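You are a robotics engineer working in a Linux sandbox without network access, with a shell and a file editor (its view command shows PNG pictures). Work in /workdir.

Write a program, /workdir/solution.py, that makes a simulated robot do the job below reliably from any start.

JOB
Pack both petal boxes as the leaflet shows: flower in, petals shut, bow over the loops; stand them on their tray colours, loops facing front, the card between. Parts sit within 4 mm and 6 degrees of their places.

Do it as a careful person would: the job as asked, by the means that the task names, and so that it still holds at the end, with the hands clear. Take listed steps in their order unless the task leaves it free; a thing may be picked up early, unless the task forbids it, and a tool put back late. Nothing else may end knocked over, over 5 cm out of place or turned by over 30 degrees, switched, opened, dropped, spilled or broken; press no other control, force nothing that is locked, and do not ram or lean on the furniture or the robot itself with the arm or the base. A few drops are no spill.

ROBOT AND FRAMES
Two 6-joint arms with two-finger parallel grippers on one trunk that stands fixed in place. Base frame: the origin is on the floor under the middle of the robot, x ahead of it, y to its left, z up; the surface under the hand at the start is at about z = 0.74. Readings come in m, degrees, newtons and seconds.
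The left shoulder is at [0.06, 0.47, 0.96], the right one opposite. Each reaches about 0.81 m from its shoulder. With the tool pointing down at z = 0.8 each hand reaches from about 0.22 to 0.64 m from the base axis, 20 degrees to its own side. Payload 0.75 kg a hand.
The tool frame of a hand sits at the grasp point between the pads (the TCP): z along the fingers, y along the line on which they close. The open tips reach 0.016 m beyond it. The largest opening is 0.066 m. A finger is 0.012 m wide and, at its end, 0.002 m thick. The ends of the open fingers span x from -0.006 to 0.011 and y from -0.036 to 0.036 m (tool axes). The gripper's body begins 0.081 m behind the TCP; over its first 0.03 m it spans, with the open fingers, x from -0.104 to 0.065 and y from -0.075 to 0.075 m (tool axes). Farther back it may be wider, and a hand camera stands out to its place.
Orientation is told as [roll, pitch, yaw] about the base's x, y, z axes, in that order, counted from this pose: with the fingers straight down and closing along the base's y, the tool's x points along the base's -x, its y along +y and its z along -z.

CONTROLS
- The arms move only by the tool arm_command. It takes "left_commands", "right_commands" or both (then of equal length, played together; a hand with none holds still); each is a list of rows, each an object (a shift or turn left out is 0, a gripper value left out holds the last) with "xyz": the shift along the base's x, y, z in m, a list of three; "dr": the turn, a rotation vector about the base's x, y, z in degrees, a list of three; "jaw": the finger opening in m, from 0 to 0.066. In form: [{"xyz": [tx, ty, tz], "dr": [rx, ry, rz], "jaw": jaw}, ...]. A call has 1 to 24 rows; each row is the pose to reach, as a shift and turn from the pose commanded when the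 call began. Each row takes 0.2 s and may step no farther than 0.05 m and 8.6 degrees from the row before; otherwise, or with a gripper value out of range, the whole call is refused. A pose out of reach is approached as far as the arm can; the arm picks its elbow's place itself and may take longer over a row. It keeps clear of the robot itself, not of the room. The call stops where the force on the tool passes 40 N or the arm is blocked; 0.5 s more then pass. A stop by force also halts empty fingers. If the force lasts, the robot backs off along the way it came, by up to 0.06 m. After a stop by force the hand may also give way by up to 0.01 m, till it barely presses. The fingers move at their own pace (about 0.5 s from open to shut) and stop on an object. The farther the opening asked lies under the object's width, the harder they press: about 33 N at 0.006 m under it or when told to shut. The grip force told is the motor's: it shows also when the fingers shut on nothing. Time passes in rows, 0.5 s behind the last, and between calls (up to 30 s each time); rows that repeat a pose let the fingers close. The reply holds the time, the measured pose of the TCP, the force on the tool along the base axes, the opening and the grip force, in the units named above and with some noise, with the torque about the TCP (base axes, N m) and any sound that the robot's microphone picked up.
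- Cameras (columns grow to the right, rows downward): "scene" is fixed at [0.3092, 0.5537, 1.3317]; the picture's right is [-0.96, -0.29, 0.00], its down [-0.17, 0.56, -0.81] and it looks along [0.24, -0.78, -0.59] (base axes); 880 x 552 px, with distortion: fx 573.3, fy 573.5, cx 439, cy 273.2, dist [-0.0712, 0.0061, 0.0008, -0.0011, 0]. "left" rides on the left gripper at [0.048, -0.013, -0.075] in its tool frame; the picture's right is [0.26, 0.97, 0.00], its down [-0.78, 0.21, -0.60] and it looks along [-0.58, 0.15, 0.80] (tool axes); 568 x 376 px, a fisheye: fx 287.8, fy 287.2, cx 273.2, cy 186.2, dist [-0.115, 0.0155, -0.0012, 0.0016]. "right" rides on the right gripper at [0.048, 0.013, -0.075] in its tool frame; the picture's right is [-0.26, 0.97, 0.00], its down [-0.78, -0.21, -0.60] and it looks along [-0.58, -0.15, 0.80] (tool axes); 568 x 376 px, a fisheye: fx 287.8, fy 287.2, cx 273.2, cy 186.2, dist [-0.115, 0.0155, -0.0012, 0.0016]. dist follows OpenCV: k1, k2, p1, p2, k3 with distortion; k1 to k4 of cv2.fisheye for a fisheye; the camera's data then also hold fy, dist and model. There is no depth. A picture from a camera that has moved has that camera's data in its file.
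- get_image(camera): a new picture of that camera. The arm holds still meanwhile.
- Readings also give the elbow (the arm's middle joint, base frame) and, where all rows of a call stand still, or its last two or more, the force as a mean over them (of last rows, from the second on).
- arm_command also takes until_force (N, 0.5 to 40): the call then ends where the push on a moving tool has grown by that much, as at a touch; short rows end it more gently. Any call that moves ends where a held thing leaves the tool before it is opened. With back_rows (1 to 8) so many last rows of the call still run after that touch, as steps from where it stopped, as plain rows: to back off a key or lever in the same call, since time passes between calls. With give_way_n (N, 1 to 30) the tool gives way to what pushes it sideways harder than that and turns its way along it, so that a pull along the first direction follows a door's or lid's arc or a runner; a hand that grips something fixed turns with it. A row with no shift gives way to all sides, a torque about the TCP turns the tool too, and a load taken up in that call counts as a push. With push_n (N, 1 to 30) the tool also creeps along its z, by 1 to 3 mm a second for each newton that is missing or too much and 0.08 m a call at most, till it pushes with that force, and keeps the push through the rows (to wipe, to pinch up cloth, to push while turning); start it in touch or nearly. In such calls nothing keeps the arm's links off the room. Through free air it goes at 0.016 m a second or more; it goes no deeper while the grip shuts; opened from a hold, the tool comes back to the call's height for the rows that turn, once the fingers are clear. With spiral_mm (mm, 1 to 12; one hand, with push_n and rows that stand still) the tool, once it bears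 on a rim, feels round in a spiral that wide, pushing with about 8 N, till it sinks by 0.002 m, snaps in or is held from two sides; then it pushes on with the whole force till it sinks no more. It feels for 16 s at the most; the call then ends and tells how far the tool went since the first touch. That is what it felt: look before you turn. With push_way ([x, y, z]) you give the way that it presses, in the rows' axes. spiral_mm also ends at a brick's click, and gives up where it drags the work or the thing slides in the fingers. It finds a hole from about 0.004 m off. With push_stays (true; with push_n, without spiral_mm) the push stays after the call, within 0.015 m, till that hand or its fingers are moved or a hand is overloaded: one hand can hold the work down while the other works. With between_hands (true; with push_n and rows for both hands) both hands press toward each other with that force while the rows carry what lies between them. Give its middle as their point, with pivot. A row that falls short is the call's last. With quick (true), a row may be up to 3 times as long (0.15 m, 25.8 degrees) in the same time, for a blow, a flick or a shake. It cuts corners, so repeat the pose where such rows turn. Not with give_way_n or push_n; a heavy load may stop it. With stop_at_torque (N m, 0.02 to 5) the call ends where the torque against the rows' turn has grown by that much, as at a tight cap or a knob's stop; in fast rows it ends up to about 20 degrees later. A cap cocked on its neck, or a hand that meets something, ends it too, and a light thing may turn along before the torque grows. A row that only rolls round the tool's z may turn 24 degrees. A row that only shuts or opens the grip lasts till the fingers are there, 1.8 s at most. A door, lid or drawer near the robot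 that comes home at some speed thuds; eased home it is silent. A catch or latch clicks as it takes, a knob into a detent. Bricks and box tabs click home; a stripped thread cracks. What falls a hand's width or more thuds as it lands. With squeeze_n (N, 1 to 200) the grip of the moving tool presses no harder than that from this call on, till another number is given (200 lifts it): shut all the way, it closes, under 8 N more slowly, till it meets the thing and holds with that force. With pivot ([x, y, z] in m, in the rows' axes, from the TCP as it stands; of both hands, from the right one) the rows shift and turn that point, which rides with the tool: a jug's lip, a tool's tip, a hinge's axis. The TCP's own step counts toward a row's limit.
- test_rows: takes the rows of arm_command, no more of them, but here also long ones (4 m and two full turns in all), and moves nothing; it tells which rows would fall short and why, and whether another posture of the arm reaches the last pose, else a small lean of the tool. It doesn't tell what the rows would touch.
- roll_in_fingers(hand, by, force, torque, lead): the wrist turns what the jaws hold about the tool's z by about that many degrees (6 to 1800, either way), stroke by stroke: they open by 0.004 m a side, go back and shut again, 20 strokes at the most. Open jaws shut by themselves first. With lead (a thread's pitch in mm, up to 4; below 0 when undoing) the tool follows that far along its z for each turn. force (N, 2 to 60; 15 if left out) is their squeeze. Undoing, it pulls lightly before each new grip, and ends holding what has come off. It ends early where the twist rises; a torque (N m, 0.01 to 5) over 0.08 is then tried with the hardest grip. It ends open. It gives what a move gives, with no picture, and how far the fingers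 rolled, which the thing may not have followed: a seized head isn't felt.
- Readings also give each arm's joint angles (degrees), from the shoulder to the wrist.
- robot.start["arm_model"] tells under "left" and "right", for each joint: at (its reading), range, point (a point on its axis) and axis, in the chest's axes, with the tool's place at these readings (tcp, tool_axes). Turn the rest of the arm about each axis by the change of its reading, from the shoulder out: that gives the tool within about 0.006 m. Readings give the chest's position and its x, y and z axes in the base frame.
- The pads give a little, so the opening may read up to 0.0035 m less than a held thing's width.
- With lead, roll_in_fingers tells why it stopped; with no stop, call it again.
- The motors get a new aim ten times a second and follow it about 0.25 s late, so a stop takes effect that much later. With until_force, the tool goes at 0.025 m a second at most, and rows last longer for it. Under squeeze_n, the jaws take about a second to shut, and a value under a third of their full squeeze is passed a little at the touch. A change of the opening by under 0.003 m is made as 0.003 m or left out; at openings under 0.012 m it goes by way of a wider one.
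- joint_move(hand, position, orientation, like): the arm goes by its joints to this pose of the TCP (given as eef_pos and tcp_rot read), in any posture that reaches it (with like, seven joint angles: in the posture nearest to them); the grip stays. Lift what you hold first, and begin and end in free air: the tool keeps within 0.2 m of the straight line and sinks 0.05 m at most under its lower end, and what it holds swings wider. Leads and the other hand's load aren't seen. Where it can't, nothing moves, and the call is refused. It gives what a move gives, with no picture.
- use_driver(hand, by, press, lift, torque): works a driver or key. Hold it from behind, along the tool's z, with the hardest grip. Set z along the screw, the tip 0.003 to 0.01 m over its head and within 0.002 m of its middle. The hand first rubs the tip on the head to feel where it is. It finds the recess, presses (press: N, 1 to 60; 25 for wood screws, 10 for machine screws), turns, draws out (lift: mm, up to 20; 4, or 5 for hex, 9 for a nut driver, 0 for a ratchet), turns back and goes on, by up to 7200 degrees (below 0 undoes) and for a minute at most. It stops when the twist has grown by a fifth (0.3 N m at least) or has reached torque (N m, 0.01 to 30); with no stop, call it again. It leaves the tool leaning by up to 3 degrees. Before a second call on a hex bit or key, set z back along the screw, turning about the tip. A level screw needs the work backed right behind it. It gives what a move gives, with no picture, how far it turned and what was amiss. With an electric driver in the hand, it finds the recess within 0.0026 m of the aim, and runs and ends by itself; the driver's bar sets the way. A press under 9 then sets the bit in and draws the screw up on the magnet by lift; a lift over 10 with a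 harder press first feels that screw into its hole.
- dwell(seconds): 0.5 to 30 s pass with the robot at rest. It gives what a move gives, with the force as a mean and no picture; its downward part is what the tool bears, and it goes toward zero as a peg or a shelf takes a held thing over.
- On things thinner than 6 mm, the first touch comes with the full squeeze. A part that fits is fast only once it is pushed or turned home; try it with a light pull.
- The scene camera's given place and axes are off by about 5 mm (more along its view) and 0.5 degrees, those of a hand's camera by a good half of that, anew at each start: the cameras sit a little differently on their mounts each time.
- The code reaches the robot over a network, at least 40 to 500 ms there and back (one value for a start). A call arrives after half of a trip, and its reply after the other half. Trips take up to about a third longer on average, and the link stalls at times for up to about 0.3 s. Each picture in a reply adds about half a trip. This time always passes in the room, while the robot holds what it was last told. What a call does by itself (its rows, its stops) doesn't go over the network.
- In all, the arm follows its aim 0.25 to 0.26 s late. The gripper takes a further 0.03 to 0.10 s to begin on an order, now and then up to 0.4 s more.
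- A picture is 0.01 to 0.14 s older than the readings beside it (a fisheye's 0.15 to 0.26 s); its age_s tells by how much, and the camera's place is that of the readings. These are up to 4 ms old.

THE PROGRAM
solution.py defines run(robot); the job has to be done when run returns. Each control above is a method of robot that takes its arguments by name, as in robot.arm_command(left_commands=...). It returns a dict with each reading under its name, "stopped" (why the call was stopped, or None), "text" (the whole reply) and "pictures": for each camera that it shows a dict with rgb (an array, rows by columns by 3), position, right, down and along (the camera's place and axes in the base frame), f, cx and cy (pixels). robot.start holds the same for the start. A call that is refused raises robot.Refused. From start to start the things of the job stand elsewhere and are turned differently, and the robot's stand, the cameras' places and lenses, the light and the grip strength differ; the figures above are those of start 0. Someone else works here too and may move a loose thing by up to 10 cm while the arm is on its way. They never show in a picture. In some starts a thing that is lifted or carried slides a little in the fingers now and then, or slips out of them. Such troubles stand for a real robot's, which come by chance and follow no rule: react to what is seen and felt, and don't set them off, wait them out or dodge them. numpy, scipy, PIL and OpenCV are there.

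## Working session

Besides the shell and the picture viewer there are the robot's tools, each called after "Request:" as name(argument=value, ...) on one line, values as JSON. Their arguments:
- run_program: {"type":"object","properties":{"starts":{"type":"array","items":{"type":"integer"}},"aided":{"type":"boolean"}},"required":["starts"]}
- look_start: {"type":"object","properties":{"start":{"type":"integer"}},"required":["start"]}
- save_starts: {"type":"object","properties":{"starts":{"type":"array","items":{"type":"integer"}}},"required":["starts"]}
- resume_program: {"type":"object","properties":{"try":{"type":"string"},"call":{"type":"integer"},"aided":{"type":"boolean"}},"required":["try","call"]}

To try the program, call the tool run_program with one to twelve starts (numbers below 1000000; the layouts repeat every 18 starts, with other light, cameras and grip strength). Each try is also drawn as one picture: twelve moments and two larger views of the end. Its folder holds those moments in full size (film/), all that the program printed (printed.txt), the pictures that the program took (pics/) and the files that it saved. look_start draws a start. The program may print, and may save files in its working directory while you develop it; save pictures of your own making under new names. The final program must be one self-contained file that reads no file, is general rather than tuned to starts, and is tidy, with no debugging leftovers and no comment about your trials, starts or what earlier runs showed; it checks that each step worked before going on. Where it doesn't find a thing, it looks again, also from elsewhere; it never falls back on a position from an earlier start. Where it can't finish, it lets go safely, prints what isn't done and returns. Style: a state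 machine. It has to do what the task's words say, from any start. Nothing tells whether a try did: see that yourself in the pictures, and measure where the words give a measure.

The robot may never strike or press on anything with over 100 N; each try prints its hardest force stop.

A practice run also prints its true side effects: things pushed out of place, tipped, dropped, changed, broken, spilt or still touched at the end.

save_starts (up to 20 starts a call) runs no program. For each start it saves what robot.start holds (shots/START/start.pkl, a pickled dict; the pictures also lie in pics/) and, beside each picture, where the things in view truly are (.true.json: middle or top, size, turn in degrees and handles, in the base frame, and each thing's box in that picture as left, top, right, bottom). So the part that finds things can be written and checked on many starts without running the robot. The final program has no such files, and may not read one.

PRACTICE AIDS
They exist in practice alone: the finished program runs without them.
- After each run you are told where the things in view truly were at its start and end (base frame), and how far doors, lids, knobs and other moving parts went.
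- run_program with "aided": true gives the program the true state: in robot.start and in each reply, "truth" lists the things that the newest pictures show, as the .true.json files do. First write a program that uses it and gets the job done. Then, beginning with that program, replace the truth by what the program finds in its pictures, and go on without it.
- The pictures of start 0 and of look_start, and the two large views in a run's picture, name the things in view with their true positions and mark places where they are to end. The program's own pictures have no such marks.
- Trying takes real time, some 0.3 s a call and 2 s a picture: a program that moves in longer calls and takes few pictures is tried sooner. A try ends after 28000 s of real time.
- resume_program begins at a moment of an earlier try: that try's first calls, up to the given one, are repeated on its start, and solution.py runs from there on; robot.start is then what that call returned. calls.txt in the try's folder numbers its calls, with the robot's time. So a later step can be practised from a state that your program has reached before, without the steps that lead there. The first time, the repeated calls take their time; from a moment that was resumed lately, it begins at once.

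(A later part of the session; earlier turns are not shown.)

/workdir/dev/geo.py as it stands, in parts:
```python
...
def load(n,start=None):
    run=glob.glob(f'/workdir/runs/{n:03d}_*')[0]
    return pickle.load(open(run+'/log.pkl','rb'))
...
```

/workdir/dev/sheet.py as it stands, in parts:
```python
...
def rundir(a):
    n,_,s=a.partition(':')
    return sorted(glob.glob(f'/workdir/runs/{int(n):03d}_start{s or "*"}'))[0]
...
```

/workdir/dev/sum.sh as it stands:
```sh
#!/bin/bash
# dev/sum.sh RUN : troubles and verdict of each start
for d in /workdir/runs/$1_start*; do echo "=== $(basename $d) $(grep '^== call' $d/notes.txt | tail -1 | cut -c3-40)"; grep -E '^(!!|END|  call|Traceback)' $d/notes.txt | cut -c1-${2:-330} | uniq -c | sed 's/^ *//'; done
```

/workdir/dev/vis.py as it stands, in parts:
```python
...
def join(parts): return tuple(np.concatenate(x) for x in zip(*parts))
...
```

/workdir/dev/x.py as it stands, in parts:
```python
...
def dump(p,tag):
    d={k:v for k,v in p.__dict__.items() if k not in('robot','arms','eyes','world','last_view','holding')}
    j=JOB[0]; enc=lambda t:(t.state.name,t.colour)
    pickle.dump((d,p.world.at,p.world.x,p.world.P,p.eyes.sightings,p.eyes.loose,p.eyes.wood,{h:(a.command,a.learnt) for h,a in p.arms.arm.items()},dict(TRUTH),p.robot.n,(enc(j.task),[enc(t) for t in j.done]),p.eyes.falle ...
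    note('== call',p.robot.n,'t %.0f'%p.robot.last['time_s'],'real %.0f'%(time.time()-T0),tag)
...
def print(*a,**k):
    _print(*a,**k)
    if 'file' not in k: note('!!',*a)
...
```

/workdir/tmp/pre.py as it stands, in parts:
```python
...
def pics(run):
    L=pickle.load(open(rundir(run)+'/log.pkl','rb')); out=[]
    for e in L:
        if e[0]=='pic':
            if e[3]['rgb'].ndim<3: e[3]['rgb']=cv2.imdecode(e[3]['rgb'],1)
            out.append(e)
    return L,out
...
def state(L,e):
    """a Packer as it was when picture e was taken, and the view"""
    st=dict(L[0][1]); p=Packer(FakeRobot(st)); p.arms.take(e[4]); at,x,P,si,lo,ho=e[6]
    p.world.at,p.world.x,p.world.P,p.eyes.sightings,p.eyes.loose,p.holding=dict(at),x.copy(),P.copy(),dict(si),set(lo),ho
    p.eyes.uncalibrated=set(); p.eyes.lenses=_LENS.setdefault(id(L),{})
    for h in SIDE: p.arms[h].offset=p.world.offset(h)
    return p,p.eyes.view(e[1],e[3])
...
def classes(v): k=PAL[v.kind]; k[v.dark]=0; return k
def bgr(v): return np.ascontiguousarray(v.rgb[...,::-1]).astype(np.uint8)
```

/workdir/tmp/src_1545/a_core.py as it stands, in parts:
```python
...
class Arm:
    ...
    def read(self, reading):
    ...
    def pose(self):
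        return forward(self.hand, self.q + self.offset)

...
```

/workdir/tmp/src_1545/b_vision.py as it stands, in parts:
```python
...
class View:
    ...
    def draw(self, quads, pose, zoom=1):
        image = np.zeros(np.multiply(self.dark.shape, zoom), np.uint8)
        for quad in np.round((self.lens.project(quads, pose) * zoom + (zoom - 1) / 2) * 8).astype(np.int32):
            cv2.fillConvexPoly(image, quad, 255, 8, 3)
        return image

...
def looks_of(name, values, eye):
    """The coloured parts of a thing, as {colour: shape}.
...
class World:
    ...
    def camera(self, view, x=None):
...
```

```bash
cd /workdir && dev/sum.sh 077 300 | grep -E '^(===|1 END)' | sed 's/^1 END//' | paste - - | cut -c5-330; cut -c1-200 runs/077_start198/notes.txt | sed -n 1,45p
```

```text
077_start198  call 112 t 239 real 254 CLEAR  -> FIN	 tray [0.557, -0.152] -61 | g [-428, -7] z0 yaw -74 tilt 0 [71.7, 67.7, 71.7, 72.5] fl [258, 111] z15 t0 bow [173, -3] z6 y1 t0 | p [-84, -291] z0 yaw -29 tilt 0 [71.7, 72.7, 71.7, 68.5] fl [133, -33] z10 t0 bow [207, 56] z6 y-89 t0 | card [252, -55] z33 y3 t0
077_start199  call 426 t 809 real 1070 FINISH  -> E	 tray [0.336, -0.004] -90 | g [0, -1] z6 yaw 4 tilt 0 [-0.0, 4.9, -0.0, 4.8] fl [0, 1] z16 t0 bow [0, 1] z64 y0 t4 | p [0, 0] z6 yaw -4 tilt 0 [-0.0, 4.7, -0.0, 5.1] fl [-2, 0] z11 t0 bow [0, 2] z64 y0 t4 | card [0, 0] z31 y1 t0
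077_start200  call 544 t 832 real 1145 FINISH  -> E	 tray [0.333, -0.001] -89 | g [0, 1] z6 yaw 4 tilt 0 [-0.0, 4.5, -0.0, 5.3] fl [0, 0] z16 t0 bow [0, 2] z64 y0 t4 | p [0, -1] z6 yaw -4 tilt 0 [-0.0, 4.8, -0.0, 4.9] fl [-1, 1] z11 t0 bow [0, 2] z64 y0 t4 | card [0, 1] z37 y1 t10
077_start201  call 489 t 861 real 1199 FINISH  -> E	 tray [0.332, 0.001] -90 | g [0, 0] z6 yaw 4 tilt 0 [-0.0, 4.6, -0.0, 5.4] fl [0, 0] z16 t0 bow [0, 1] z64 y0 t4 | p [0, 1] z6 yaw -4 tilt 0 [-0.0, 4.9, -0.0, 4.8] fl [0, -1] z11 t0 bow [0, 1] z64 y0 t4 | card [-1, 0] z31 y1 t0
077_start202  call 552 t 837 real 1209 FINISH  -> E	 tray [0.329, 0.0] -87 | g [0, 1] z6 yaw 4 tilt 0 [-0.0, 4.8, -0.0, 5.1] fl [-1, 0] z16 t0 bow [0, 1] z64 y0 t4 | p [0, 0] z6 yaw -4 tilt 0 [-0.0, 5.8, -0.0, 5.1] fl [-2, -1] z11 t0 bow [0, -1] z64 y0 t3 | card [0, 0] z31 y1 t0
077_start203  call 432 t 625 real 834 FINISH  -> EN	 tray [0.329, -0.002] -90 | g [0, 0] z6 yaw 4 tilt 0 [-0.0, 5.1, -0.0, 5.2] fl [0, 0] z16 t0 bow [0, -1] z64 y0 t4 | p [0, 0] z6 yaw -4 tilt 0 [-0.0, 4.7, -0.0, 5.2] fl [-1, 1] z11 t0 bow [-1, -1] z64 y0 t4 | card [-1, 0] z31 y1 t0
077_start204  call 501 t 845 real 1185 FINISH  -> E	 tray [0.339, -0.001] -92 | g [0, -1] z6 yaw 4 tilt 0 [-0.0, 5.1, -0.0, 4.7] fl [1, 0] z16 t0 bow [0, -1] z64 y0 t4 | p [0, 0] z6 yaw -4 tilt 0 [-0.0, 5.1, -0.0, 4.7] fl [-2, 0] z11 t0 bow [0, -1] z64 y0 t4 | card [0, 0] z31 y1 t0
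077_start205  call 416 t 645 real 832 FINISH  -> EN	 tray [0.336, -0.002] -91 | g [0, -1] z6 yaw 4 tilt 0 [-0.0, 4.9, -0.0, 4.9] fl [1, 0] z16 t0 bow [0, 1] z64 y0 t4 | p [0, 2] z6 yaw -3 tilt 0 [-0.0, 5.1, -0.0, 4.8] fl [-2, 0] z11 t0 bow [-1, -2] z64 y-1 t4 | card [-1, 0] z31 y2 t0
077_start206  call 478 t 837 real 1104 FINISH  -> E	 tray [0.336, 0.0] -90 | g [0, 0] z6 yaw 4 tilt 0 [-0.0, 5.2, -0.0, 4.7] fl [-1, 0] z16 t0 bow [1, -1] z64 y0 t3 | p [0, 0] z6 yaw -4 tilt 0 [-0.0, 4.8, -0.0, 4.9] fl [-1, 0] z11 t0 bow [0, -1] z64 y1 t3 | card [0, 0] z31 y1 t0
077_start207  call 521 t 778 real 1082 CARD  -> REC	 tray [0.333, -0.002] -90 | g [0, -1] z6 yaw 4 tilt 0 [-0.0, 4.6, -0.0, 5.3] fl [1, 2] z16 t0 bow [0, 2] z64 y0 t4 | p [0, 0] z6 yaw -3 tilt 0 [-0.0, 6.8, -0.0, 5.7] fl [0, 1] z11 t0 bow [0, -1] z64 y-1 t4 | card [220, 157] z21 y-6 t90
077_start208  call 524 t 852 real 1242 FINISH  -> E	 tray [0.34, -0.005] -92 | g [0, 1] z6 yaw 4 tilt 0 [-0.0, 4.8, -0.0, 4.9] fl [0, 0] z16 t0 bow [0, -1] z64 y0 t3 | p [0, 0] z6 yaw -4 tilt 0 [-0.0, 4.6, -0.0, 5.2] fl [-2, 0] z11 t0 bow [-1, -1] z64 y0 t4 | card [0, 0] z31 y1 t0
077_start209  call 531 t 781 real 1138 FINISH  -> E	 tray [0.341, -0.004] 89 | g [0, 0] z6 yaw -4 tilt 0 [-0.0, 5.0, -0.0, 4.7] fl [-1, 1] z16 t0 bow [0, -1] z64 y0 t4 | p [0, 1] z6 yaw 4 tilt 0 [-0.0, 5.6, -0.0, 4.3] fl [0, 1] z11 t0 bow [0, 1] z64 y0 t4 | card [1, 0] z31 y1 t0
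== call 2 t 6 real 7 WAKE  -> SURVEY
== call 28 t 67 real 99 SURVEY  -> CLEAR
  c32 l green box: fit 100 sight 68 sur 1 [338.9   3.1 740.  -27.5   0.    0.   72.3  72.1  71.9  72. ] true [342   2 740] yaw -27.0 tilt 0.0 [72.0, 72.0, 72.0, 72.0]
  c43 l green box: fit 99 sight 70 sur 2 [298.6 298.3 740.  -45.6  -0.    0.   72.7  68.6  72.3  71.7] true [300 298 740] yaw -45.0 tilt 0.0 [71.7, 67.7, 71.7, 72.5]
  c47 r pink box: fit 27 sight 70 sur 0 [ 362.2 -255.9  740.2   -5.4   -0.     0.    71.8   70.8   71.9   72.5] true [ 367 -254  740] yaw -5.0 tilt 0.0 [72.0, 72.0, 72.0, 72.0]
!! CLEAR: the pink box is not where it was
== call 47 t 113 real 144 CLEAR  -> RECOVER
== call 52 t 122 real 150 RECOVER  -> SURVEY
== call 56 t 129 real 160 SURVEY  -> CLEAR
  c60 r pink box: fit 36 sight 69 sur 0 [ 362.4 -256.8  740.    -5.7   -0.    -0.    72.3   71.8   72.3   72.4] true [ 367 -254  740] yaw -5.0 tilt 0.0 [72.0, 72.0, 72.0, 72.0]
!! CLEAR: the pink box is not where it was
== call 60 t 139 real 171 CLEAR  -> RECOVER
== call 66 t 149 real 178 RECOVER  -> SURVEY
== call 70 t 156 real 185 SURVEY  -> CLEAR
  c74 r pink box: fit 47 sight 70 sur 0 [ 362.7 -257.3  740.    -5.7   -0.    -0.    72.3   71.8   72.    72.3] true [ 367 -254  740] yaw -5.0 tilt 0.0 [72.0, 72.0, 72.0, 72.0]
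!! CLEAR: the pink box is not where it was
== call 74 t 166 real 192 CLEAR  -> RECOVER
== call 79 t 175 real 197 RECOVER  -> SURVEY
== call 83 t 182 real 205 SURVEY  -> CLEAR
  c87 r pink box: fit 41 sight 69 sur 0 [ 362.8 -257.3  740.    -5.7   -0.    -0.    72.3   71.8   72.3   72.4] true [ 367 -254  740] yaw -5.0 tilt 0.0 [72.0, 72.0, 72.0, 72.0]
!! CLEAR: the pink box is not where it was
== call 87 t 192 real 213 CLEAR  -> RECOVER
== call 93 t 202 real 219 RECOVER  -> SURVEY
== call 97 t 209 real 227 SURVEY  -> CLEAR
  c101 r pink box: fit 79 sight 69 sur 0 [ 362.9 -257.5  740.    -5.8   -0.    -0.    72.3   71.9   71.9   72.4] true [ 367 -254  740] yaw -5.0 tilt 0.0 [72.0, 72.0, 72.0, 72.0]
  c112 r pink box: fit 67 sight 71 sur 1 [ 300.4 -300.8  740.    -0.5   -0.     0.    72.3   72.    72.1   69.2] true [ 305 -298  740] yaw 0.0 tilt 0.0 [71.7, 72.7, 71.7, 68.5]
!! CLEAR: the pink box is not where it was put
== call 112 t 239 real 254 CLEAR  -> FINISH
END tray [0.557, -0.152] -61 | g [-428, -7] z0 yaw -74 tilt 0 [71.7, 67.7, 71.7, 72.5] fl [258, 111] z15 t0 bow [173, -3] z6 y1 t0 | p [-84, -291] z0 yaw -29 tilt 0 [71.7, 72.7, 71.7, 68.5] fl [133, -
```

```bash
cd /workdir && cat > tmp/v198.py <<'EOF'
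exec(open('/workdir/tmp/pre.py').read())
L,P=pics('077_start198'); ims=[]
for e in P:
    if e[2].split()[0] in('c47','c101'):
        p,v=state(L,e); ims+=[np.hstack([bgr(v),classes(v)])]
        print(e[2],v.wood)
        t=e[5]['pink favour box']; val=p.world['pink box']; pose=p.world.camera(v)
        m=v.draw(looks_of('pink box',val,pose[0])['pink'][0],pose)>0; m=cv2.erode(m.astype(np.uint8),np.ones((7,7)))>0; m&=~v.dark
        print(np.percentile(v.hue[m],[5,25,50,75,95],axis=0).T,np.percentile(v.light[m],[5,50,95]),np.percentile(v.rgb[m],[5,50,95],axis=0).T, np.bincount(v.kind[m],minlength=10))
cv2.imwrite('/workdir/tmp/v198.png',np.vstack(ims))
for e in P[:40]:
    p,v=state(L,e); print(e[1],e[2],v.wood)
EOF
python3 tmp/v198.py
```

```text
Traceback (most recent call last):
  File "/workdir/tmp/v198.py", line 2, in <module>
    L,P=pics('077_start198'); ims=[]
        ~~~~^^^^^^^^^^^^^^^^
  File "<string>", line 24, in pics
  File "/workdir/dev/sheet.py", line 12, in rundir
    return sorted(glob.glob(f'/workdir/runs/{int(n):03d}_start{s or "*"}'))[0]
                                             ~~~^^^
ValueError: invalid literal for int() with base 10: '077_start198'
```

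View /workdir/tmp/v198.png

```text
The path /workdir/tmp/v198.png does not exist. Please provide a valid path.
```

```bash
cd /workdir && sed -n 8,13p dev/sheet.py; sed -i "s/077_start198/77:198/" tmp/v198.py; python3 tmp/v198.py 2>&1 | tail -30
```

```text
    if scale!=1: g=cv2.resize(g,None,fx=scale,fy=scale,interpolation=cv2.INTER_CUBIC if scale>1 else cv2.INTER_AREA)
    cv2.imwrite(fn,g)
def rundir(a):
    n,_,s=a.partition(':')
    return sorted(glob.glob(f'/workdir/runs/{int(n):03d}_start{s or "*"}'))[0]
if __name__=='__main__':
[[-0.2  -0.19 -0.17 -0.13 -0.03]
 [ 0.37  0.38  0.38  0.38  0.39]] [0.15 0.31 0.34] [[252.81 254.35 254.94]
 [209.56 245.25 253.98]
 [212.13 248.63 254.71]] [   0    0 7151    0    0    0    0    0 4971    0]
scene c3 survey [ 0.23 -0.38  4.73]
left c6 survey [ 0.19 -0.36  4.96]
left c9 survey [ 0.19 -0.37  4.95]
left c12 survey [ 0.19 -0.36  4.96]
left c15 survey [ 0.2  -0.38  4.85]
right c19 survey [ 0.2  -0.37  5.29]
right c22 survey [ 0.2  -0.36  5.29]
right c25 survey [ 0.21 -0.38  5.19]
right c28 survey [ 0.2  -0.37  5.27]
left c32 look [ 0.18 -0.36  5.  ]
left c43 look [ 0.18 -0.35  5.08]
right c47 look [ 0.19 -0.37  5.33]
scene c53 survey [ 0.23 -0.38  4.73]
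left c56 survey [ 0.18 -0.35  5.  ]
right c60 look [ 0.2  -0.37  5.31]
scene c67 survey [ 0.23 -0.38  4.73]
left c70 survey [ 0.18 -0.36  5.03]
right c74 look [ 0.2  -0.37  5.28]
scene c80 survey [ 0.23 -0.38  4.73]
left c83 survey [ 0.19 -0.36  4.96]
right c87 look [ 0.2  -0.37  5.29]
scene c94 survey [ 0.23 -0.38  4.73]
left c97 survey [ 0.19 -0.36  5.  ]
right c101 look [ 0.2  -0.37  5.21]
right c112 look [ 0.2  -0.36  5.24]
scene c113 drive [ 0.23 -0.38  4.73]
```

View /workdir/tmp/v198.png

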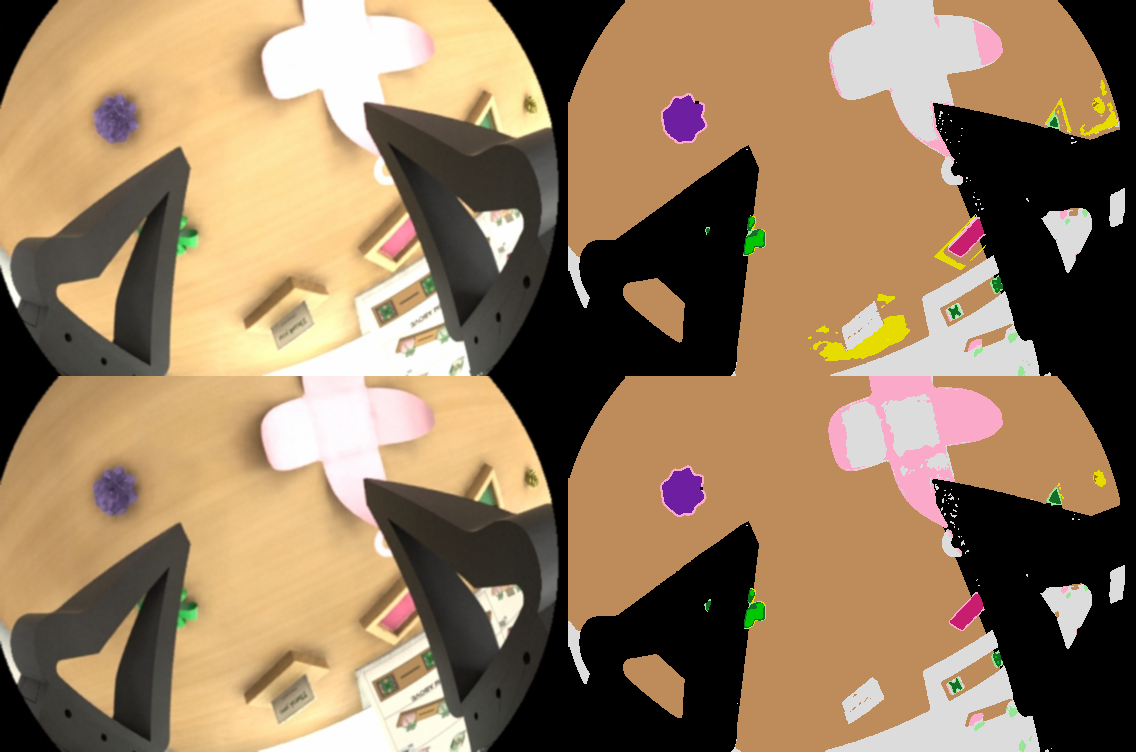

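```bash
cd /workdir && for s in 200 207; do echo "#### $s"; awk '/STAND  -> CARD/{f=1} f' runs/077_start$s/notes.txt | grep -v '^  G' | cut -c1-170 | head -48; done
```

```text
#### 200
== call 384 t 634 real 763 STAND  -> CARD
  c388 r card: fit 91 sight 100 sur 1 [ 476.9 -262.8  748.4   70.4    0.1    0.1    0. ] true [ 477 -262  773] yaw -110.0 tilt 0.0 
  c403 r tray: fit 96 sight 73 sur 0 [334.4  -0.5 740.  -89.2   0.    0. ] true [335   0 749] yaw -89.0 tilt 0.0 
  c403 r card: fit 98 sight 61 sur 1 [-12.7  -0.1 -50.6   0.1   0.4   8.7  -0. ] true [351   0 808] yaw -89.0 tilt 0.0 
  c426 r tray: fit 97 sight 100 sur 0 [334.5  -0.1 740.  -89.2  -0.    0. ] true [335   0 749] yaw -89.0 tilt 0.0 
  c426 r card: fit 100 sight 59 sur 1 [-11.5  -0.1 -50.1   0.1   0.4   7.2  -0. ] true [352 -14 808] yaw -89.0 tilt 1.0 
  c447 r tray: fit 95 sight 95 sur 0 [334.5  -0.1 740.  -89.2  -0.    0. ] true [335   0 749] yaw -89.0 tilt 0.0 
  c447 r card: fit 100 sight 60 sur 1 [-11.5  -0.1 -50.1   0.2   0.5   7.3  -0. ] true [348   4 807] yaw -89.0 tilt 0.0 
  c468 r tray: fit 91 sight 100 sur 1 [334.4  -0.4 740.  -89.2  -0.    0. ] true [335  -1 749] yaw -89.0 tilt 0.0 
  c468 r card: fit 98 sight 62 sur 4 [-15.6  -0.2 -52.8   0.1   0.2  11.5   0. ] true [351  -8 810] yaw -89.0 tilt 6.0 
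== call 486 t 745 real 994 CARD  -> UPRIGHT
  c490 r card: fit 100 sight 100 sur 5 [332.5  -0.3 746.1 -88.3   1.4   1.8   0. ] true [335  -1 777] yaw -88.0 tilt 10.0 
  c490 r card: fit 99 sight 100 sur 2 [333.2  -0.2 746.  -88.4   1.2   1.3   0. ] true [335  -1 777] yaw -88.0 tilt 10.0 
  c490 r card: fit 60 sight 100 sur 1 [334.4  -0.4 746.  -87.7  -0.   -0.3   0. ] true [335  -1 777] yaw -88.0 tilt 10.0 
  c490 r card: fit 81 sight 100 sur 3 [335.1   0.5 746.  -87.7  -1.4  -0.6   0. ] true [335  -1 777] yaw -88.0 tilt 10.0 
  c490 r card: fit 100 sight 100 sur 7 [335.7   0.3 746.1 -87.6  -0.8  -1.2   0. ] true [335  -1 777] yaw -88.0 tilt 10.0 
== call 490 t 754 real 1008 UPRIGHT  -> TIGHTEN
  c493 r second bow: fit 98 sight 97 sur 1 [336.1 -90.9 803.9 178.8   1.3   0.3] true [337 -91 810] yaw -2.0 tilt 4.0 
  c493 r pink box: fit 82 sight 47 sur 1 [335.8 -90.9 746.  178.2   0.    0.    0.    9.5   0.    8.1] true [336 -91 746] yaw -2.0 tilt 0.0 [-0.0, 7.8, -0.0, 8.8]
  c493 r pink box: fit 75 sight 50 sur 2 [335.9 -91.  746.  178.3   0.    0.    0.    9.3   0.    8.8] true [336 -91 746] yaw -2.0 tilt 0.0 [-0.0, 7.8, -0.0, 8.8]
  c493 r pink box: fit 49 sight 71 sur 1 [335.7 -90.6 746.  178.1  -0.    0.    0.   25.    0.    6.6] true [336 -91 746] yaw -2.0 tilt 0.0 [-0.0, 7.8, -0.0, 8.8]
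  c493 r pink box: fit 21 sight 58 sur 1 [335.8 -91.  746.  178.8   0.   -0.    0.    9.    0.   25. ] true [336 -91 746] yaw -2.0 tilt 0.0 [-0.0, 7.8, -0.0, 8.8]
  c496 l first bow: fit 89 sight 98 sur 1 [ 333.5   89.5  804.  -177.6   -1.3   -0.2] true [335  89 810] yaw 3.0 tilt 4.0 
  c496 l green box: fit 79 sight 45 sur 1 [ 333.3   89.6  746.  -177.2   -0.    -0.     0.     8.     0.     8.3] true [334  89 746] yaw -177.0 tilt 0.0 [-0.0, 8.0, -0.0,
  c496 l green box: fit 76 sight 44 sur 2 [ 333.4   89.6  746.  -177.     0.    -0.    -0.     8.8    0.     8.7] true [334  89 746] yaw -177.0 tilt 0.0 [-0.0, 8.0, -0.0,
  c496 l green box: fit 13 sight 50 sur 0 [ 333.4   89.7  746.  -177.4   -0.    -0.     0.    25.     0.     7.3] true [334  89 746] yaw -177.0 tilt 0.0 [-0.0, 8.0, -0.0,
  c496 l green box: fit 46 sight 66 sur 0 [ 333.3   89.3  746.  -177.5    0.    -0.     0.     6.4   -0.    25. ] true [334  89 746] yaw -177.0 tilt 0.0 [-0.0, 8.0, -0.0,
== call 534 t 812 real 1120 TIGHTEN  -> CHECK
  c538 r card: fit 100 sight 100 sur 5 [331.5  -0.5 746.1 -88.5   1.2   1.8   0. ] true [334  -1 777] yaw -88.0 tilt 10.0 
  c538 r card: fit 100 sight 100 sur 1 [332.2  -0.3 746.  -88.4   1.    1.7   0. ] true [334  -1 777] yaw -88.0 tilt 10.0 
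  c538 r card: fit 61 sight 100 sur 1 [333.4  -0.1 746.  -88.   -1.1  -0.4   0. ] true [334  -1 777] yaw -88.0 tilt 10.0 
  c538 r card: fit 100 sight 100 sur 3 [334.1  -0.2 746.  -88.   -2.1  -0.7   0. ] true [334  -1 777] yaw -88.0 tilt 10.0 
  c538 r card: fit 92 sight 100 sur 8 [334.7   0.4 746.1 -87.9  -0.9  -0.8   0. ] true [334  -1 777] yaw -88.0 tilt 10.0 
== call 538 t 822 real 1133 CHECK  -> FINISH
== call 544 t 832 real 1145 FINISH  -> END
END tray [0.333, -0.001] -89 | g [0, 1] z6 yaw 4 tilt 0 [-0.0, 4.5, -0.0, 5.3] fl [0, 0] z16 t0 bow [0, 2] z64 y0 t4 | p [0, -1] z6 yaw -4 tilt 0 [-0.0, 4.8, -0.0, 4.9] f
#### 207
== call 385 t 618 real 790 STAND  -> CARD
  c389 r card: fit 79 sight 100 sur 3 [ 526.3 -212.1  748.1   84.2    0.     0.2    0. ] true [ 519 -218  773] yaw -95.0 tilt 0.0 
  c401 r tray: fit 97 sight 100 sur 0 [337.2   3.  740.  -89.2   0.   -0. ] true [333  -2 749] yaw -90.0 tilt 0.0 
  c401 r card: fit 82 sight 56 sur 4 [ -9.5  -0.3 -55.2   0.    0.    5.9   0. ] true [346   0 806] yaw -89.0 tilt 6.0 
  c421 r tray: fit 89 sight 100 sur 0 [337.1   3.2 740.  -89.3  -0.   -0. ] true [333  -2 749] yaw -90.0 tilt 0.0 
  c421 r card: fit 76 sight 57 sur 2 [-10.2  -0.2 -59.7   0.1   0.    6.3   0. ] true [350 -12 809] yaw -90.0 tilt 6.0 
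  c441 r tray: fit 100 sight 100 sur 0 [337.1   3.2 740.  -89.3  -0.   -0. ] true [333  -2 749] yaw -90.0 tilt 0.0 
  c441 r card: fit 69 sight 58 sur 1 [-11.3  -0.1 -62.1   0.   -0.    7.    0. ] true [349  10 808] yaw -89.0 tilt 6.0 
  c461 r tray: fit 97 sight 100 sur 0 [337.1   3.1 740.  -89.3  -0.   -0. ] true [333  -2 749] yaw -90.0 tilt 0.0 
  c461 r card: fit 33 sight 60 sur 0 [-11.6  -0.1 -66.4  -0.    0.    6.7   0. ] true [348  -4 819] yaw -89.0 tilt 5.0 
  c468 r tray: fit 100 sight 100 sur 0 [337.1   3.1 740.  -89.3  -0.   -0. ] true [333  -2 749] yaw -90.0 tilt 0.0 
  c468 r card: fit 0 sight 78 sur 0 [ -14.3   -0.  -101.3    0.     0.     7.1    0. ] true [340  17 817] yaw -89.0 tilt 6.0 
  c475 r tray: fit 100 sight 100 sur 0 [337.2   3.2 740.  -89.4  -0.   -0. ] true [333  -2 749] yaw -90.0 tilt 0.0 
  c475 r card: fit 0 sight 84 sur 0 [ -15.9    0.  -122.7    0.     0.     7.     0. ] true [343   2 805] yaw -89.0 tilt 7.0 
!! CARD: the card does not go into its slot
== call 475 t 708 real 964 CARD  -> RECOVER
== call 495 t 734 real 1003 RECOVER  -> SURVEY
== call 496 t 734 real 1006 SURVEY  -> CLEAR
== call 496 t 734 real 1006 CLEAR  -> FETCH_TRAY
== call 496 t 734 real 1006 FETCH_TRAY  -> SEAT
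== call 496 t 734 real 1006 SEAT  -> CARD
  c499 r card: fit 15 sight 100 sur 2 [ 523.5 -210.4  764.2   82.9   -1.    -0.6    0. ] true [ 490 -222  761] yaw -96.0 tilt 90.0 
!! CARD: the card is not where it was
== call 499 t 740 real 1014 CARD  -> RECOVER
== call 504 t 748 real 1025 RECOVER  -> SURVEY
== call 517 t 769 real 1066 SURVEY  -> CLEAR
== call 517 t 769 real 1066 CLEAR  -> FETCH_TRAY
== call 517 t 769 real 1066 FETCH_TRAY  -> SEAT
== call 517 t 769 real 1066 SEAT  -> CARD
  c521 r card: fit 12 sight 75 sur 0 [ 506.2 -205.3  736.2   50.1   12.3  -20.5    0. ] true [ 490 -222  761] yaw -96.0 tilt 90.0 
!! CARD: the card is not where it was
== call 521 t 778 real 1082 CARD  -> RECOVER
END tray [0.333, -0.002] -90 | g [0, -1] z6 yaw 4 tilt 0 [-0.0, 4.6, -0.0, 5.3] fl [1, 2] z16 t0 bow [0, 2] z64 y0 t4 | p [0, 0] z6 yaw -3 tilt 0 [-0.0, 6.8, -0.0, 5.7] f
```

```bash
cd /workdir && cat > tmp/cd1.py <<'EOF'
import glob,re,collections
for d in sorted(glob.glob('/workdir/runs/0[67]*')):
    try: t=open(d+'/notes.txt').read()
    except: continue
    if 'STAND  -> CARD' not in t: continue
    t=t[t.index('STAND  -> CARD'):]
    m=re.findall(r'c\d+ (\w) card: fit (\d+) sight \d+ sur \d+ \[ *(-?[\d.]+) +(-?[\d.]+) +(-[\d.]+) +(\S+) +(\S+) +(\S+).*tilt (\S+)',t)
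    if m: print(d[14:],m[0][0],len(m),' '.join('%s/%s/%s/t%s'%(x[1],x[4],x[7],x[8][:-2]) for x in m)[:150], re.findall(r'card \[.*?\] z\d+ y\S+ t\d+',t)[-1:] )
EOF
python3 tmp/cd1.py
```

```text
064_start144 r 2 98/-49./-0.3/t4 98/-48.5/-0.4/t4 ['card [-1, 0] z31 y1 t0']
064_start145 r 1 96/-51.1/10.5/t0 ['card [-1, 0] z31 y1 t0']
064_start146 r 2 100/-50.7/9.3/t0 100/-50.6/10./t0 ['card [-1, 0] z31 y1 t0']
064_start147 r 1 94/-47.7/10.8/t0 ['card [-1, 0] z31 y1 t0']
064_start149 r 4 100/-48.8/8.6/t0 98/-49.1/10.5/t0 100/-50.2/10.4/t3 100/-49.7/11.2/t3 ['card [0, 0] z31 y1 t0']
064_start150 r 1 89/-53.4/9./t4 ['card [-1, 0] z31 y1 t0']
064_start159 r 1 100/-49.6/11.1/t0 ['card [-1, 0] z31 y1 t0']
067_start162 r 1 100/-50.1/-0.3/t4 ['card [0, 0] z31 y1 t0']
067_start163 r 1 100/-49.1/8.5/t0 ['card [-1, 0] z31 y1 t0']
067_start164 r 1 94/-48.8/8.4/t0 ['card [-1, 0] z31 y1 t0']
067_start166 r 1 100/-46.4/7.2/t1 ['card [-1, 0] z31 y1 t0']
067_start169 r 1 100/-52.3/9./t0 ['card [-1, 0] z31 y1 t0']
067_start170 r 1 100/-49.5/7.4/t0 ['card [0, 0] z31 y1 t0']
067_start173 r 1 100/-47.2/8.1/t0 ['card [1, 0] z31 y1 t0']
067_start174 r 1 98/-48.2/8.5/t0 ['card [-1, 0] z31 y1 t0']
067_start175 r 1 93/-49.1/10.7/t0 ['card [-1, 0] z31 y1 t0']
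067_start178 r 5 100/-44.6/-29.2/t1 100/-44./-29.2/t0 100/-43.9/-29.6/t0 100/-43.6/-29.3/t0 100/-43.6/-29.1/t0 ['card [0, 0] z31 y1 t0']
068_start183 r 1 96/-48.6/9.6/t0 ['card [-1, 0] z31 y1 t0']
068_start184 r 1 100/-48.2/7.5/t0 ['card [0, 0] z31 y1 t0']
068_start185 r 1 100/-48.6/7.3/t0 ['card [0, 0] z31 y1 t0']
068_start186 r 1 94/-51.4/11./t4 ['card [0, 0] z31 y1 t0']
068_start188 r 2 100/-50.2/7.5/t0 100/-50.2/7.3/t0 ['card [-1, 0] z31 y1 t0']
068_start189 r 1 96/-50./9.1/t0 ['card [-1, 0] z31 y1 t0']
068_start190 r 1 100/-47.7/0.3/t3 ['card [-1, 0] z31 y1 t0']
068_start191 r 2 92/-47.9/11./t1 96/-47.1/11.2/t0 ['card [0, 0] z31 y1 t0']
068_start193 r 1 100/-49.5/8./t0 ['card [0, 0] z31 y1 t0']
068_start194 r 2 100/-49.7/7.9/t0 100/-50.1/7.2/t0 ['card [-1, 0] z31 y1 t0']
068_start195 r 4 100/-51.7/8./t0 100/-51.9/8.4/t0 100/-52.2/10.2/t1 100/-52.1/8.9/t1 ['card [-1, -1] z31 y1 t0']
068_start197 r 1 96/-48.6/8.2/t1 ['card [0, 0] z31 y1 t0']
070_start1004 r 2 100/-49.9/8.2/t0 100/-50./7.5/t0 ['card [-1, 0] z31 y1 t0']
070_start1006 r 1 93/-46.6/-31.2/t0 ['card [0, 0] z31 y1 t0']
077_start199 r 2 96/-47.9/9.6/t0 98/-53.1/7.8/t1 ['card [0, 0] z31 y1 t0']
077_start200 r 4 98/-50.6/8.7/t0 100/-50.1/7.2/t1 100/-50.1/7.3/t0 98/-52.8/11.5/t6 ['card [0, 1] z37 y1 t10']
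077_start201 r 1 96/-47.7/10.4/t1 ['card [-1, 0] z31 y1 t0']
077_start202 r 2 100/-53.9/8.5/t1 100/-55.5/10.2/t0 ['card [0, 0] z31 y1 t0']
077_start203 r 1 97/-48.8/9.5/t0 ['card [-1, 0] z31 y1 t0']
077_start204 r 1 100/-53.5/8.1/t4 ['card [0, 0] z31 y1 t0']
077_start205 r 1 94/-50.8/10.4/t0 ['card [-1, 0] z31 y2 t0']
077_start206 r 1 92/-49./10.8/t0 ['card [0, 0] z31 y1 t0']
077_start207 r 6 82/-55.2/5.9/t6 76/-59.7/6.3/t6 69/-62.1/7./t6 33/-66.4/6.7/t5 0/-101.3/7.1/t6 0/-122.7/7./t7 ['card [220, 157] z21 y-6 t90']
077_start208 r 1 100/-50.7/0.9/t4 ['card [0, 0] z31 y1 t0']
077_start209 r 1 95/-47.8/10./t1 ['card [1, 0] z31 y1 t0']
```

```bash
cd /workdir && cat > tmp/cd2.py <<'EOF'
exec(open('/workdir/tmp/pre.py').read())
L=pickle.load(open(rundir(sys.argv[1])+'/log.pkl','rb')); a,b=map(int,sys.argv[2:4]); h=sys.argv[4] if len(sys.argv)>4 else 'right'
for e in L:
    if e[0]=='move' and a<=e[4]<=b and e[2]!='dwell':
        r=e[1]; T={t['name']:t for t in r.get('truth',[])}; k=T.get('greeting card'); t=T.get('wooden favour tray')
        print(e[4],len(e[3].get(h+'_commands',[])),np.round(np.multiply(r[h+'_eef_pos'],1e3),1),np.round(r[h+'_wrist_force']),'w%.1f'%(r[h+'_gripper_width']*1e3),k and (np.round(np.multiply(k['centre'],1e3)).astype(int),k['yaw'],k['tilt']),t and (t['centre'][:2],t['yaw']))
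EOF
python3 tmp/cd2.py 77:200 394 424 | sed 's/array//'
```

```text
394 4 [349.7   7.6 832.5] [0. 0. 3.] w0.8 (([351,   0, 806]), -90.0, 0) ([0.335, 0.0], -89.0)
395 1 [349.6   7.7 818.6] [2. 2. 3.] w0.8 (([351,   0, 792]), -90.0, 0) ([0.335, 0.0], -89.0)
396 1 [349.8   7.4 815.4] [-2. -4.  2.] w0.8 (([351,  -1, 789]), -90.0, 0) ([0.335, 0.0], -89.0)
397 1 [349.9   7.3 812.6] [-0. -2.  2.] w0.8 (([351,  -1, 786]), -90.0, 1) ([0.335, 0.0], -89.0)
398 1 [349.2   7.4 809.9] [-3. -3.  2.] w0.8 (([350,  -1, 783]), -90.0, 0) ([0.335, 0.0], -89.0)
399 1 [350.2   8.4 809.7] [2. 2. 7.] w0.8 (([351,   0, 783]), -90.0, 0) ([0.335, 0.0], -89.0)
400 1 [350.3   8.5 809.7] [-1. -2.  8.] w0.8 (([351,   0, 783]), -90.0, 0) ([0.335, 0.0], -89.0)
401 2 [349.6   7.6 834. ] [-0.  1. -4.] w0.8 (([351,   0, 807]), -89.0, 0) ([0.335, 0.0], -89.0)
404 2 [333.4   8.3 820.6] [1. 1. 3.] w0.8 (([335,  -1, 794]), -90.0, 2) ([0.335, 0.0], -89.0)
405 2 [333.    7.3 813. ] [1. 2. 3.] w0.8 (([335,  -2, 786]), -90.0, 2) ([0.335, 0.0], -89.0)
406 2 [334.9   7.6 813.6] [-5. -8.  1.] w0.8 (([336,  -1, 787]), -90.0, 2) ([0.335, 0.0], -89.0)
407 2 [334.6   7.2 813.6] [ 2.  2. -1.] w0.8 (([336,  -2, 787]), -90.0, 2) ([0.335, 0.0], -89.0)
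408 2 [334.6   7.6 813.8] [ 5.  8. -3.] w0.8 (([336,  -1, 787]), -90.0, 2) ([0.335, 0.0], -89.0)
409 1 [334.5   7.  810.3] [-1. -1.  2.] w0.8 (([336,  -2, 784]), -90.0, 2) ([0.335, 0.0], -89.0)
410 1 [334.1   6.8 808.3] [-0.  0.  4.] w0.8 (([335,  -2, 782]), -90.0, 2) ([0.335, 0.0], -89.0)
411 1 [334.    7.6 807.4] [1. 2. 5.] w0.8 (([335,  -2, 781]), -90.0, 3) ([0.335, 0.0], -89.0)
412 1 [333.4   8.3 806.5] [-1. -1.  4.] w0.8 (([335,  -1, 780]), -89.0, 4) ([0.335, 0.0], -89.0)
413 2 [334.    8.  820.8] [-0.  0. -5.] w0.8 (([335,  -2, 795]), -90.0, 5) ([0.335, 0.0], -89.0)
414 2 [350.3  -5.9 832.6] [ 6. 11. -3.] w0.8 (([352, -15, 806]), -89.0, 3) ([0.335, 0.0], -89.0)
415 1 [349.6  -6.6 818.3] [0. 0. 3.] w0.8 (([351, -15, 792]), -89.0, 3) ([0.335, 0.0], -89.0)
416 1 [350.2  -6.6 815.1] [-4. -6.  2.] w0.8 (([352, -15, 789]), -89.0, 3) ([0.335, 0.0], -89.0)
417 1 [351.   -4.5 815.4] [-1. -2.  3.] w0.8 (([353, -13, 789]), -89.0, 3) ([0.335, 0.0], -89.0)
418 1 [350.7  -5.1 814.1] [-3. -3.  1.] w0.8 (([352, -14, 788]), -89.0, 3) ([0.335, 0.0], -89.0)
419 1 [350.   -5.8 812.5] [-4. -5.  2.] w0.8 (([352, -15, 786]), -89.0, 3) ([0.335, 0.0], -89.0)
420 1 [350.6  -4.5 811.2] [-2. -2.  2.] w0.8 (([352, -13, 785]), -89.0, 3) ([0.335, 0.0], -89.0)
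421 1 [350.2  -5.9 809.3] [-0. -0.  4.] w0.8 (([352, -14, 783]), -90.0, 1) ([0.335, 0.0], -89.0)
422 1 [351.3  -5.2 809.2] [-6. -8.  3.] w0.8 (([353, -13, 783]), -89.0, 0) ([0.335, 0.0], -89.0)
423 1 [351.3  -4.9 809.1] [2. 3. 7.] w0.8 (([353, -13, 783]), -89.0, 0) ([0.335, 0.0], -89.0)
424 2 [350.   -5.8 833.4] [ 0.  1. -4.] w0.8 (([352, -14, 807]), -89.0, 1) ([0.335, 0.0], -89.0)
```

```bash
cd /workdir && cat > tmp/cd3.py <<'EOF'
exec(open('/workdir/tmp/pre.py').read())
import os
out=[]
for d in sorted(glob.glob('/workdir/runs/0[67]*')):
    try: t=open(d+'/notes.txt').read()
    except: continue
    if 'STAND  -> CARD' not in t: continue
    L=pickle.load(open(d+'/log.pkl','rb')); seq=None; TR={}
    for e in L:
        if e[0]=='pic':
            TR=dict(e[5])
            if e[6][5] and e[6][5][1]=='card' and 'check_held' in e[2]: seq=[]; h=e[1]; out.append((d[14:],e[2].split()[0],seq))
            else: seq=None
        elif e[0]=='move' and seq is not None and e[2]=='arm_command':
            r=e[1]; TR.update({t['name']:t for t in r.get('truth',[])}); k=TR['greeting card']; t=TR['wooden favour tray']
            seq.append((len(e[3][h+'_commands']),np.array(r[h+'_eef_pos'])*1e3,np.array(k['centre'])*1e3,k['yaw'],k['tilt'],np.array(t['centre'])*1e3,t['yaw'],np.array(r[h+'_wrist_force']),r[h+'_gripper_width']))
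pickle.dump(out,open('/workdir/tmp/cd3.pkl','wb'))
EOF
python3 tmp/cd3.py; cat > tmp/cd4.py <<'EOF'
import pickle,numpy as np
np.set_printoptions(precision=1,suppress=True,linewidth=200)
for d,c,seq in pickle.load(open('/workdir/tmp/cd3.pkl','rb')):
    i=next((i for i,s in enumerate(seq) if s[0]==1 and i>1),None)
    if i is None: continue
    j=next((j for j in range(i,len(seq)) if seq[j][0]!=1),len(seq))
    S=seq[i:j]; free=seq[1:i+1]
    off=np.mean([s[2]-s[1] for s in free],0); t=S[0][5]
    rel=np.array([s[1]+off-t for s in S]); ok=S[-1][2][2]<775
    print(d[6:],c,'OK ' if ok else 'BAD','yaw',(S[0][3]-S[0][6]+90)%180-90,'t',S[0][4],S[-1][4],'x',rel[:3,0],'y',rel[:4,1],'z',np.array([s[2][2]-765 for s in S]).round().astype(int)) if not ok or np.random.rand()<0.45 else 0
EOF
python3 tmp/cd4.py | sed 's/tart//'
```

```text
Traceback (most recent call last):
  File "/workdir/tmp/cd3.py", line 16, in <module>
    seq.append((len(e[3][h+'_commands']),np.array(r[h+'_eef_pos'])*1e3,np.array(k['centre'])*1e3,k['yaw'],k['tilt'],np.array(t['centre'])*1e3,t['yaw'],np.array(r[h+'_wrist_force']),r[h+'_gripper_width']))
                    ~~~~^^^^^^^^^^^^^^^
KeyError: 'right_commands'
Traceback (most recent call last):
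  File "/workdir/tmp/cd4.py", line 3, in <module>
    for d,c,seq in pickle.load(open('/workdir/tmp/cd3.pkl','rb')):
                               ~~~~^^^^^^^^^^^^^^^^^^^^^^^^^^^^^
FileNotFoundError: [Errno 2] No such file or directory: '/workdir/tmp/cd3.pkl'
```

```bash
cd /workdir && sed -i "s/len(e\[3\]\[h+'_commands'\])/len(e[3].get(h+'_commands',[]))/" tmp/cd3.py && python3 tmp/cd3.py; python3 tmp/cd4.py | sed 's/tart//'
```

```text
art144 c350 BAD yaw 0.0 t 1 1 x [0.2 0.4 0.4] y [-0.3  0.9  1.   0.8] z [19 16 15 15]
art144 c369 OK  yaw 0.0 t 2 0 x [-0.4 -0.3 -0.5] y [-1.3  0.6 -0.1  0.6] z [18 15 12  9  7  7  6]
art145 c341 OK  yaw 0.0 t 0 0 x [1.  0.3 0.5] y [0.9 1.2 0.4 1.3] z [18 16 14 12  9  7  6  6]
art146 c349 BAD yaw 0.0 t 1 1 x [-0.3  0.7  0.4] y [-2.3 -1.5 -0.3 -0.2] z [18 17 16 15]
art147 c354 OK  yaw 0.0 t 0 0 x [1.  1.2 1.2] y [-0.2  0.8  0.7  0.3] z [18 15 10  6  6  6]
art149 c372 BAD yaw 0.0 t 1 2 x [-0.  -0.5  0.7] y [-1.8 -1.1 -0.3 -0.4] z [17 16 15 14]
art149 c392 BAD yaw 1.0 t 1 6 x [-1.  -1.3 -1.5] y [-3.  -1.2 -1.1 -0.9] z [17 15 15 14]
art149 c413 BAD yaw 0.0 t 3 6 x [-1.  -0.6 -0.8] y [-0.8 -0.9 -1.  -1.2] z [21 18 16 15 14 14 14]
art162 c367 OK  yaw 0.0 t 1 0 x [ 1.4  0.1 -0.4] y [2.7 0.8 0.4 0.3] z [20 17 15 12 10  7  7  6]
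art163 c347 OK  yaw 0.0 t 2 1 x [ 0.1  0.4 -0.1] y [-0.6 -0.2  0.1 -0. ] z [18 17 15 14 13 12 10  9  7  7  7]
art178 c343 BAD yaw 0.0 t 0 0 x [-9.  -8.3 -8.5] y [11.2 11.  10.5 10.8] z [26 24 23 20 20 19 18 18]
art178 c356 BAD yaw 0.0 t 0 0 x [-11.1 -12.2 -11.9] y [-6.1 -5.8 -6.1 -5.2] z [25 22 19 18 18]
art178 c366 BAD yaw 0.0 t 1 1 x [ 0.3 -0.3 -0.1] y [-2.2 -1.2 -0.9 -0.8] z [19 18 17 16 15]
art178 c387 BAD yaw 0.0 t 0 0 x [-11.1 -10.9 -11.1] y [-7.9 -8.4 -8.2 -7.3] z [24 21 19 18 18]
art178 c397 OK  yaw 0.0 t 1 0 x [ 0.9  0.2 -0. ] y [0.  0.3 0.3 0. ] z [19 18 17 15 13 11  8  7  6  6  6]
art188 c410 BAD yaw 0.0 t 3 3 x [ 0.8  0.9 -0.1] y [-1.4 -1.6 -1.3 -1. ] z [20 18 16 15 15]
art188 c431 OK  yaw -1.0 t 3 3 x [-0.4  0.2 -0.2] y [-2.4 -2.  -1.3 -0.4] z [19 17 15 15 11  9  8  8  8]
art189 c454 OK  yaw 0.0 t 1 1 x [-1.1 -1.  -0.9] y [-1.2 -0.8 -0.7  0. ] z [16 13  9  7  6  6]
art190 c344 OK  yaw 0.0 t 1 0 x [ 0.6  0.2 -0.9] y [-0.  -0.4 -0.2  0.7] z [20 17 14 12  8  6  6  6]
art191 c387 BAD yaw 0.0 t 1 1 x [-0.7 -0.8  0.4] y [ 0.  -0.1  1.8  1.3] z [19 17 16 15]
art194 c367 BAD yaw 0.0 t 2 2 x [0.1 0.3 0.2] y [-0.6 -0.6 -0.9 -0.2] z [21 19 16 15 15]
art194 c388 OK  yaw -1.0 t 3 2 x [0.2 0.2 0.3] y [-1.2  0.   0.3  0. ] z [18 16 15 15 14 12 11 10  9  8  7  7]
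art195 c373 BAD yaw 0.0 t 3 4 x [-0.1 -0.5 -0.4] y [-2.8 -2.6 -1.6 -1.4] z [19 16 16 16]
art195 c393 BAD yaw 0.0 t 2 3 x [-0.4 -0.9 -1. ] y [-1.  -2.  -1.4 -0.8] z [19 17 16 15]
art195 c413 BAD yaw 0.0 t 1 1 x [0.1 0.  0.1] y [-0.1 -0.5 -0.2  1.1] z [20 18 16 14 14]
art1004 c348 BAD yaw 0.0 t 2 2 x [-0.7 -0.6 -0.1] y [-2.  -1.8 -0.5 -0.9] z [18 16 15 14]
art1006 c439 OK  yaw 0.0 t 1 1 x [-0.5  0.2 -0.4] y [-2.6 -1.4 -1.4 -1.7] z [18 16 14 12  9  7  7  7]
art199 c334 BAD yaw 0.0 t 1 1 x [0.5 0.7 0.8] y [-0.8 -0.6  0.3] z [15 15 15]
art199 c352 BAD yaw 0.0 t 3 2 x [-0.7  0.4  0. ] y [-2.   0.1 -1.  -0.7] z [22 22 20 18 17 16 14 13 13]
art200 c403 BAD yaw -1.0 t 2 4 x [1.  0.6 0.5] y [-1.9 -2.1 -1.3 -0.6] z [19 17 16 15]
art200 c426 BAD yaw -1.0 t 3 6 x [-0.8 -0.7 -0.7] y [-2.8 -2.  -0.2 -0.1] z [17 15 14 14]
art200 c447 BAD yaw -1.0 t 3 10 x [ 0.1 -0.4  0.1] y [-2.  -1.6  0.2  0.6] z [17 15 13 13 12 12 12]
art200 c468 BAD yaw 0.0 t 5 7 x [-0.6 -0.9 -1.1] y [-0.1 -0.7 -1.1 -1. ] z [24 21 18 16 14 14 14]
art201 c424 OK  yaw 0.0 t 0 0 x [-0.7 -0.2 -0.3] y [-0.3  0.4  0.2 -0.8] z [17 14 10  6  6  6]
art202 c425 BAD yaw -1.0 t 1 1 x [ 0.3 -0.1 -0. ] y [-1.2 -0.9 -1.2  0.6] z [20 19 17 16 16]
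art205 c352 OK  yaw -1.0 t 0 0 x [-0.6  0.3  0.2] y [-0.9  0.5 -0.3 -0.2] z [18 17 15 12 10  7  6  6  6]
art207 c401 BAD yaw 0.0 t 4 6 x [-2.2  2.5 -3.2] y [  1.3  -2.8   0.5 -11.6] z [38 38 39 43 30 30 30]
art207 c421 BAD yaw 1.0 t 4 6 x [-0.7  1.8 -2.6] y [ 0.8 -1.3  0.2  9.9] z [40 40 41 41 33 32 32]
art207 c441 BAD yaw 0.0 t 3 6 x [-2.8  1.5 -2. ] y [ 1.  -1.3  1.  -4.9] z [45 45 47 51 36 36 37]
art207 c461 BAD yaw 1.0 t 6 6 x [6.5 6.5] y [19.  18.6] z [71 71]
art207 c468 BAD yaw 1.0 t 6 6 x [13.8 14.6] y [5.5 4.5] z [92 93]
art208 c423 OK  yaw 0.0 t 1 1 x [ 0.9 -1.1 -0.3] y [ 0.8 -0.1 -0.4 -0.6] z [21 20 18 16 13 12  9  8  6  6  6]
```

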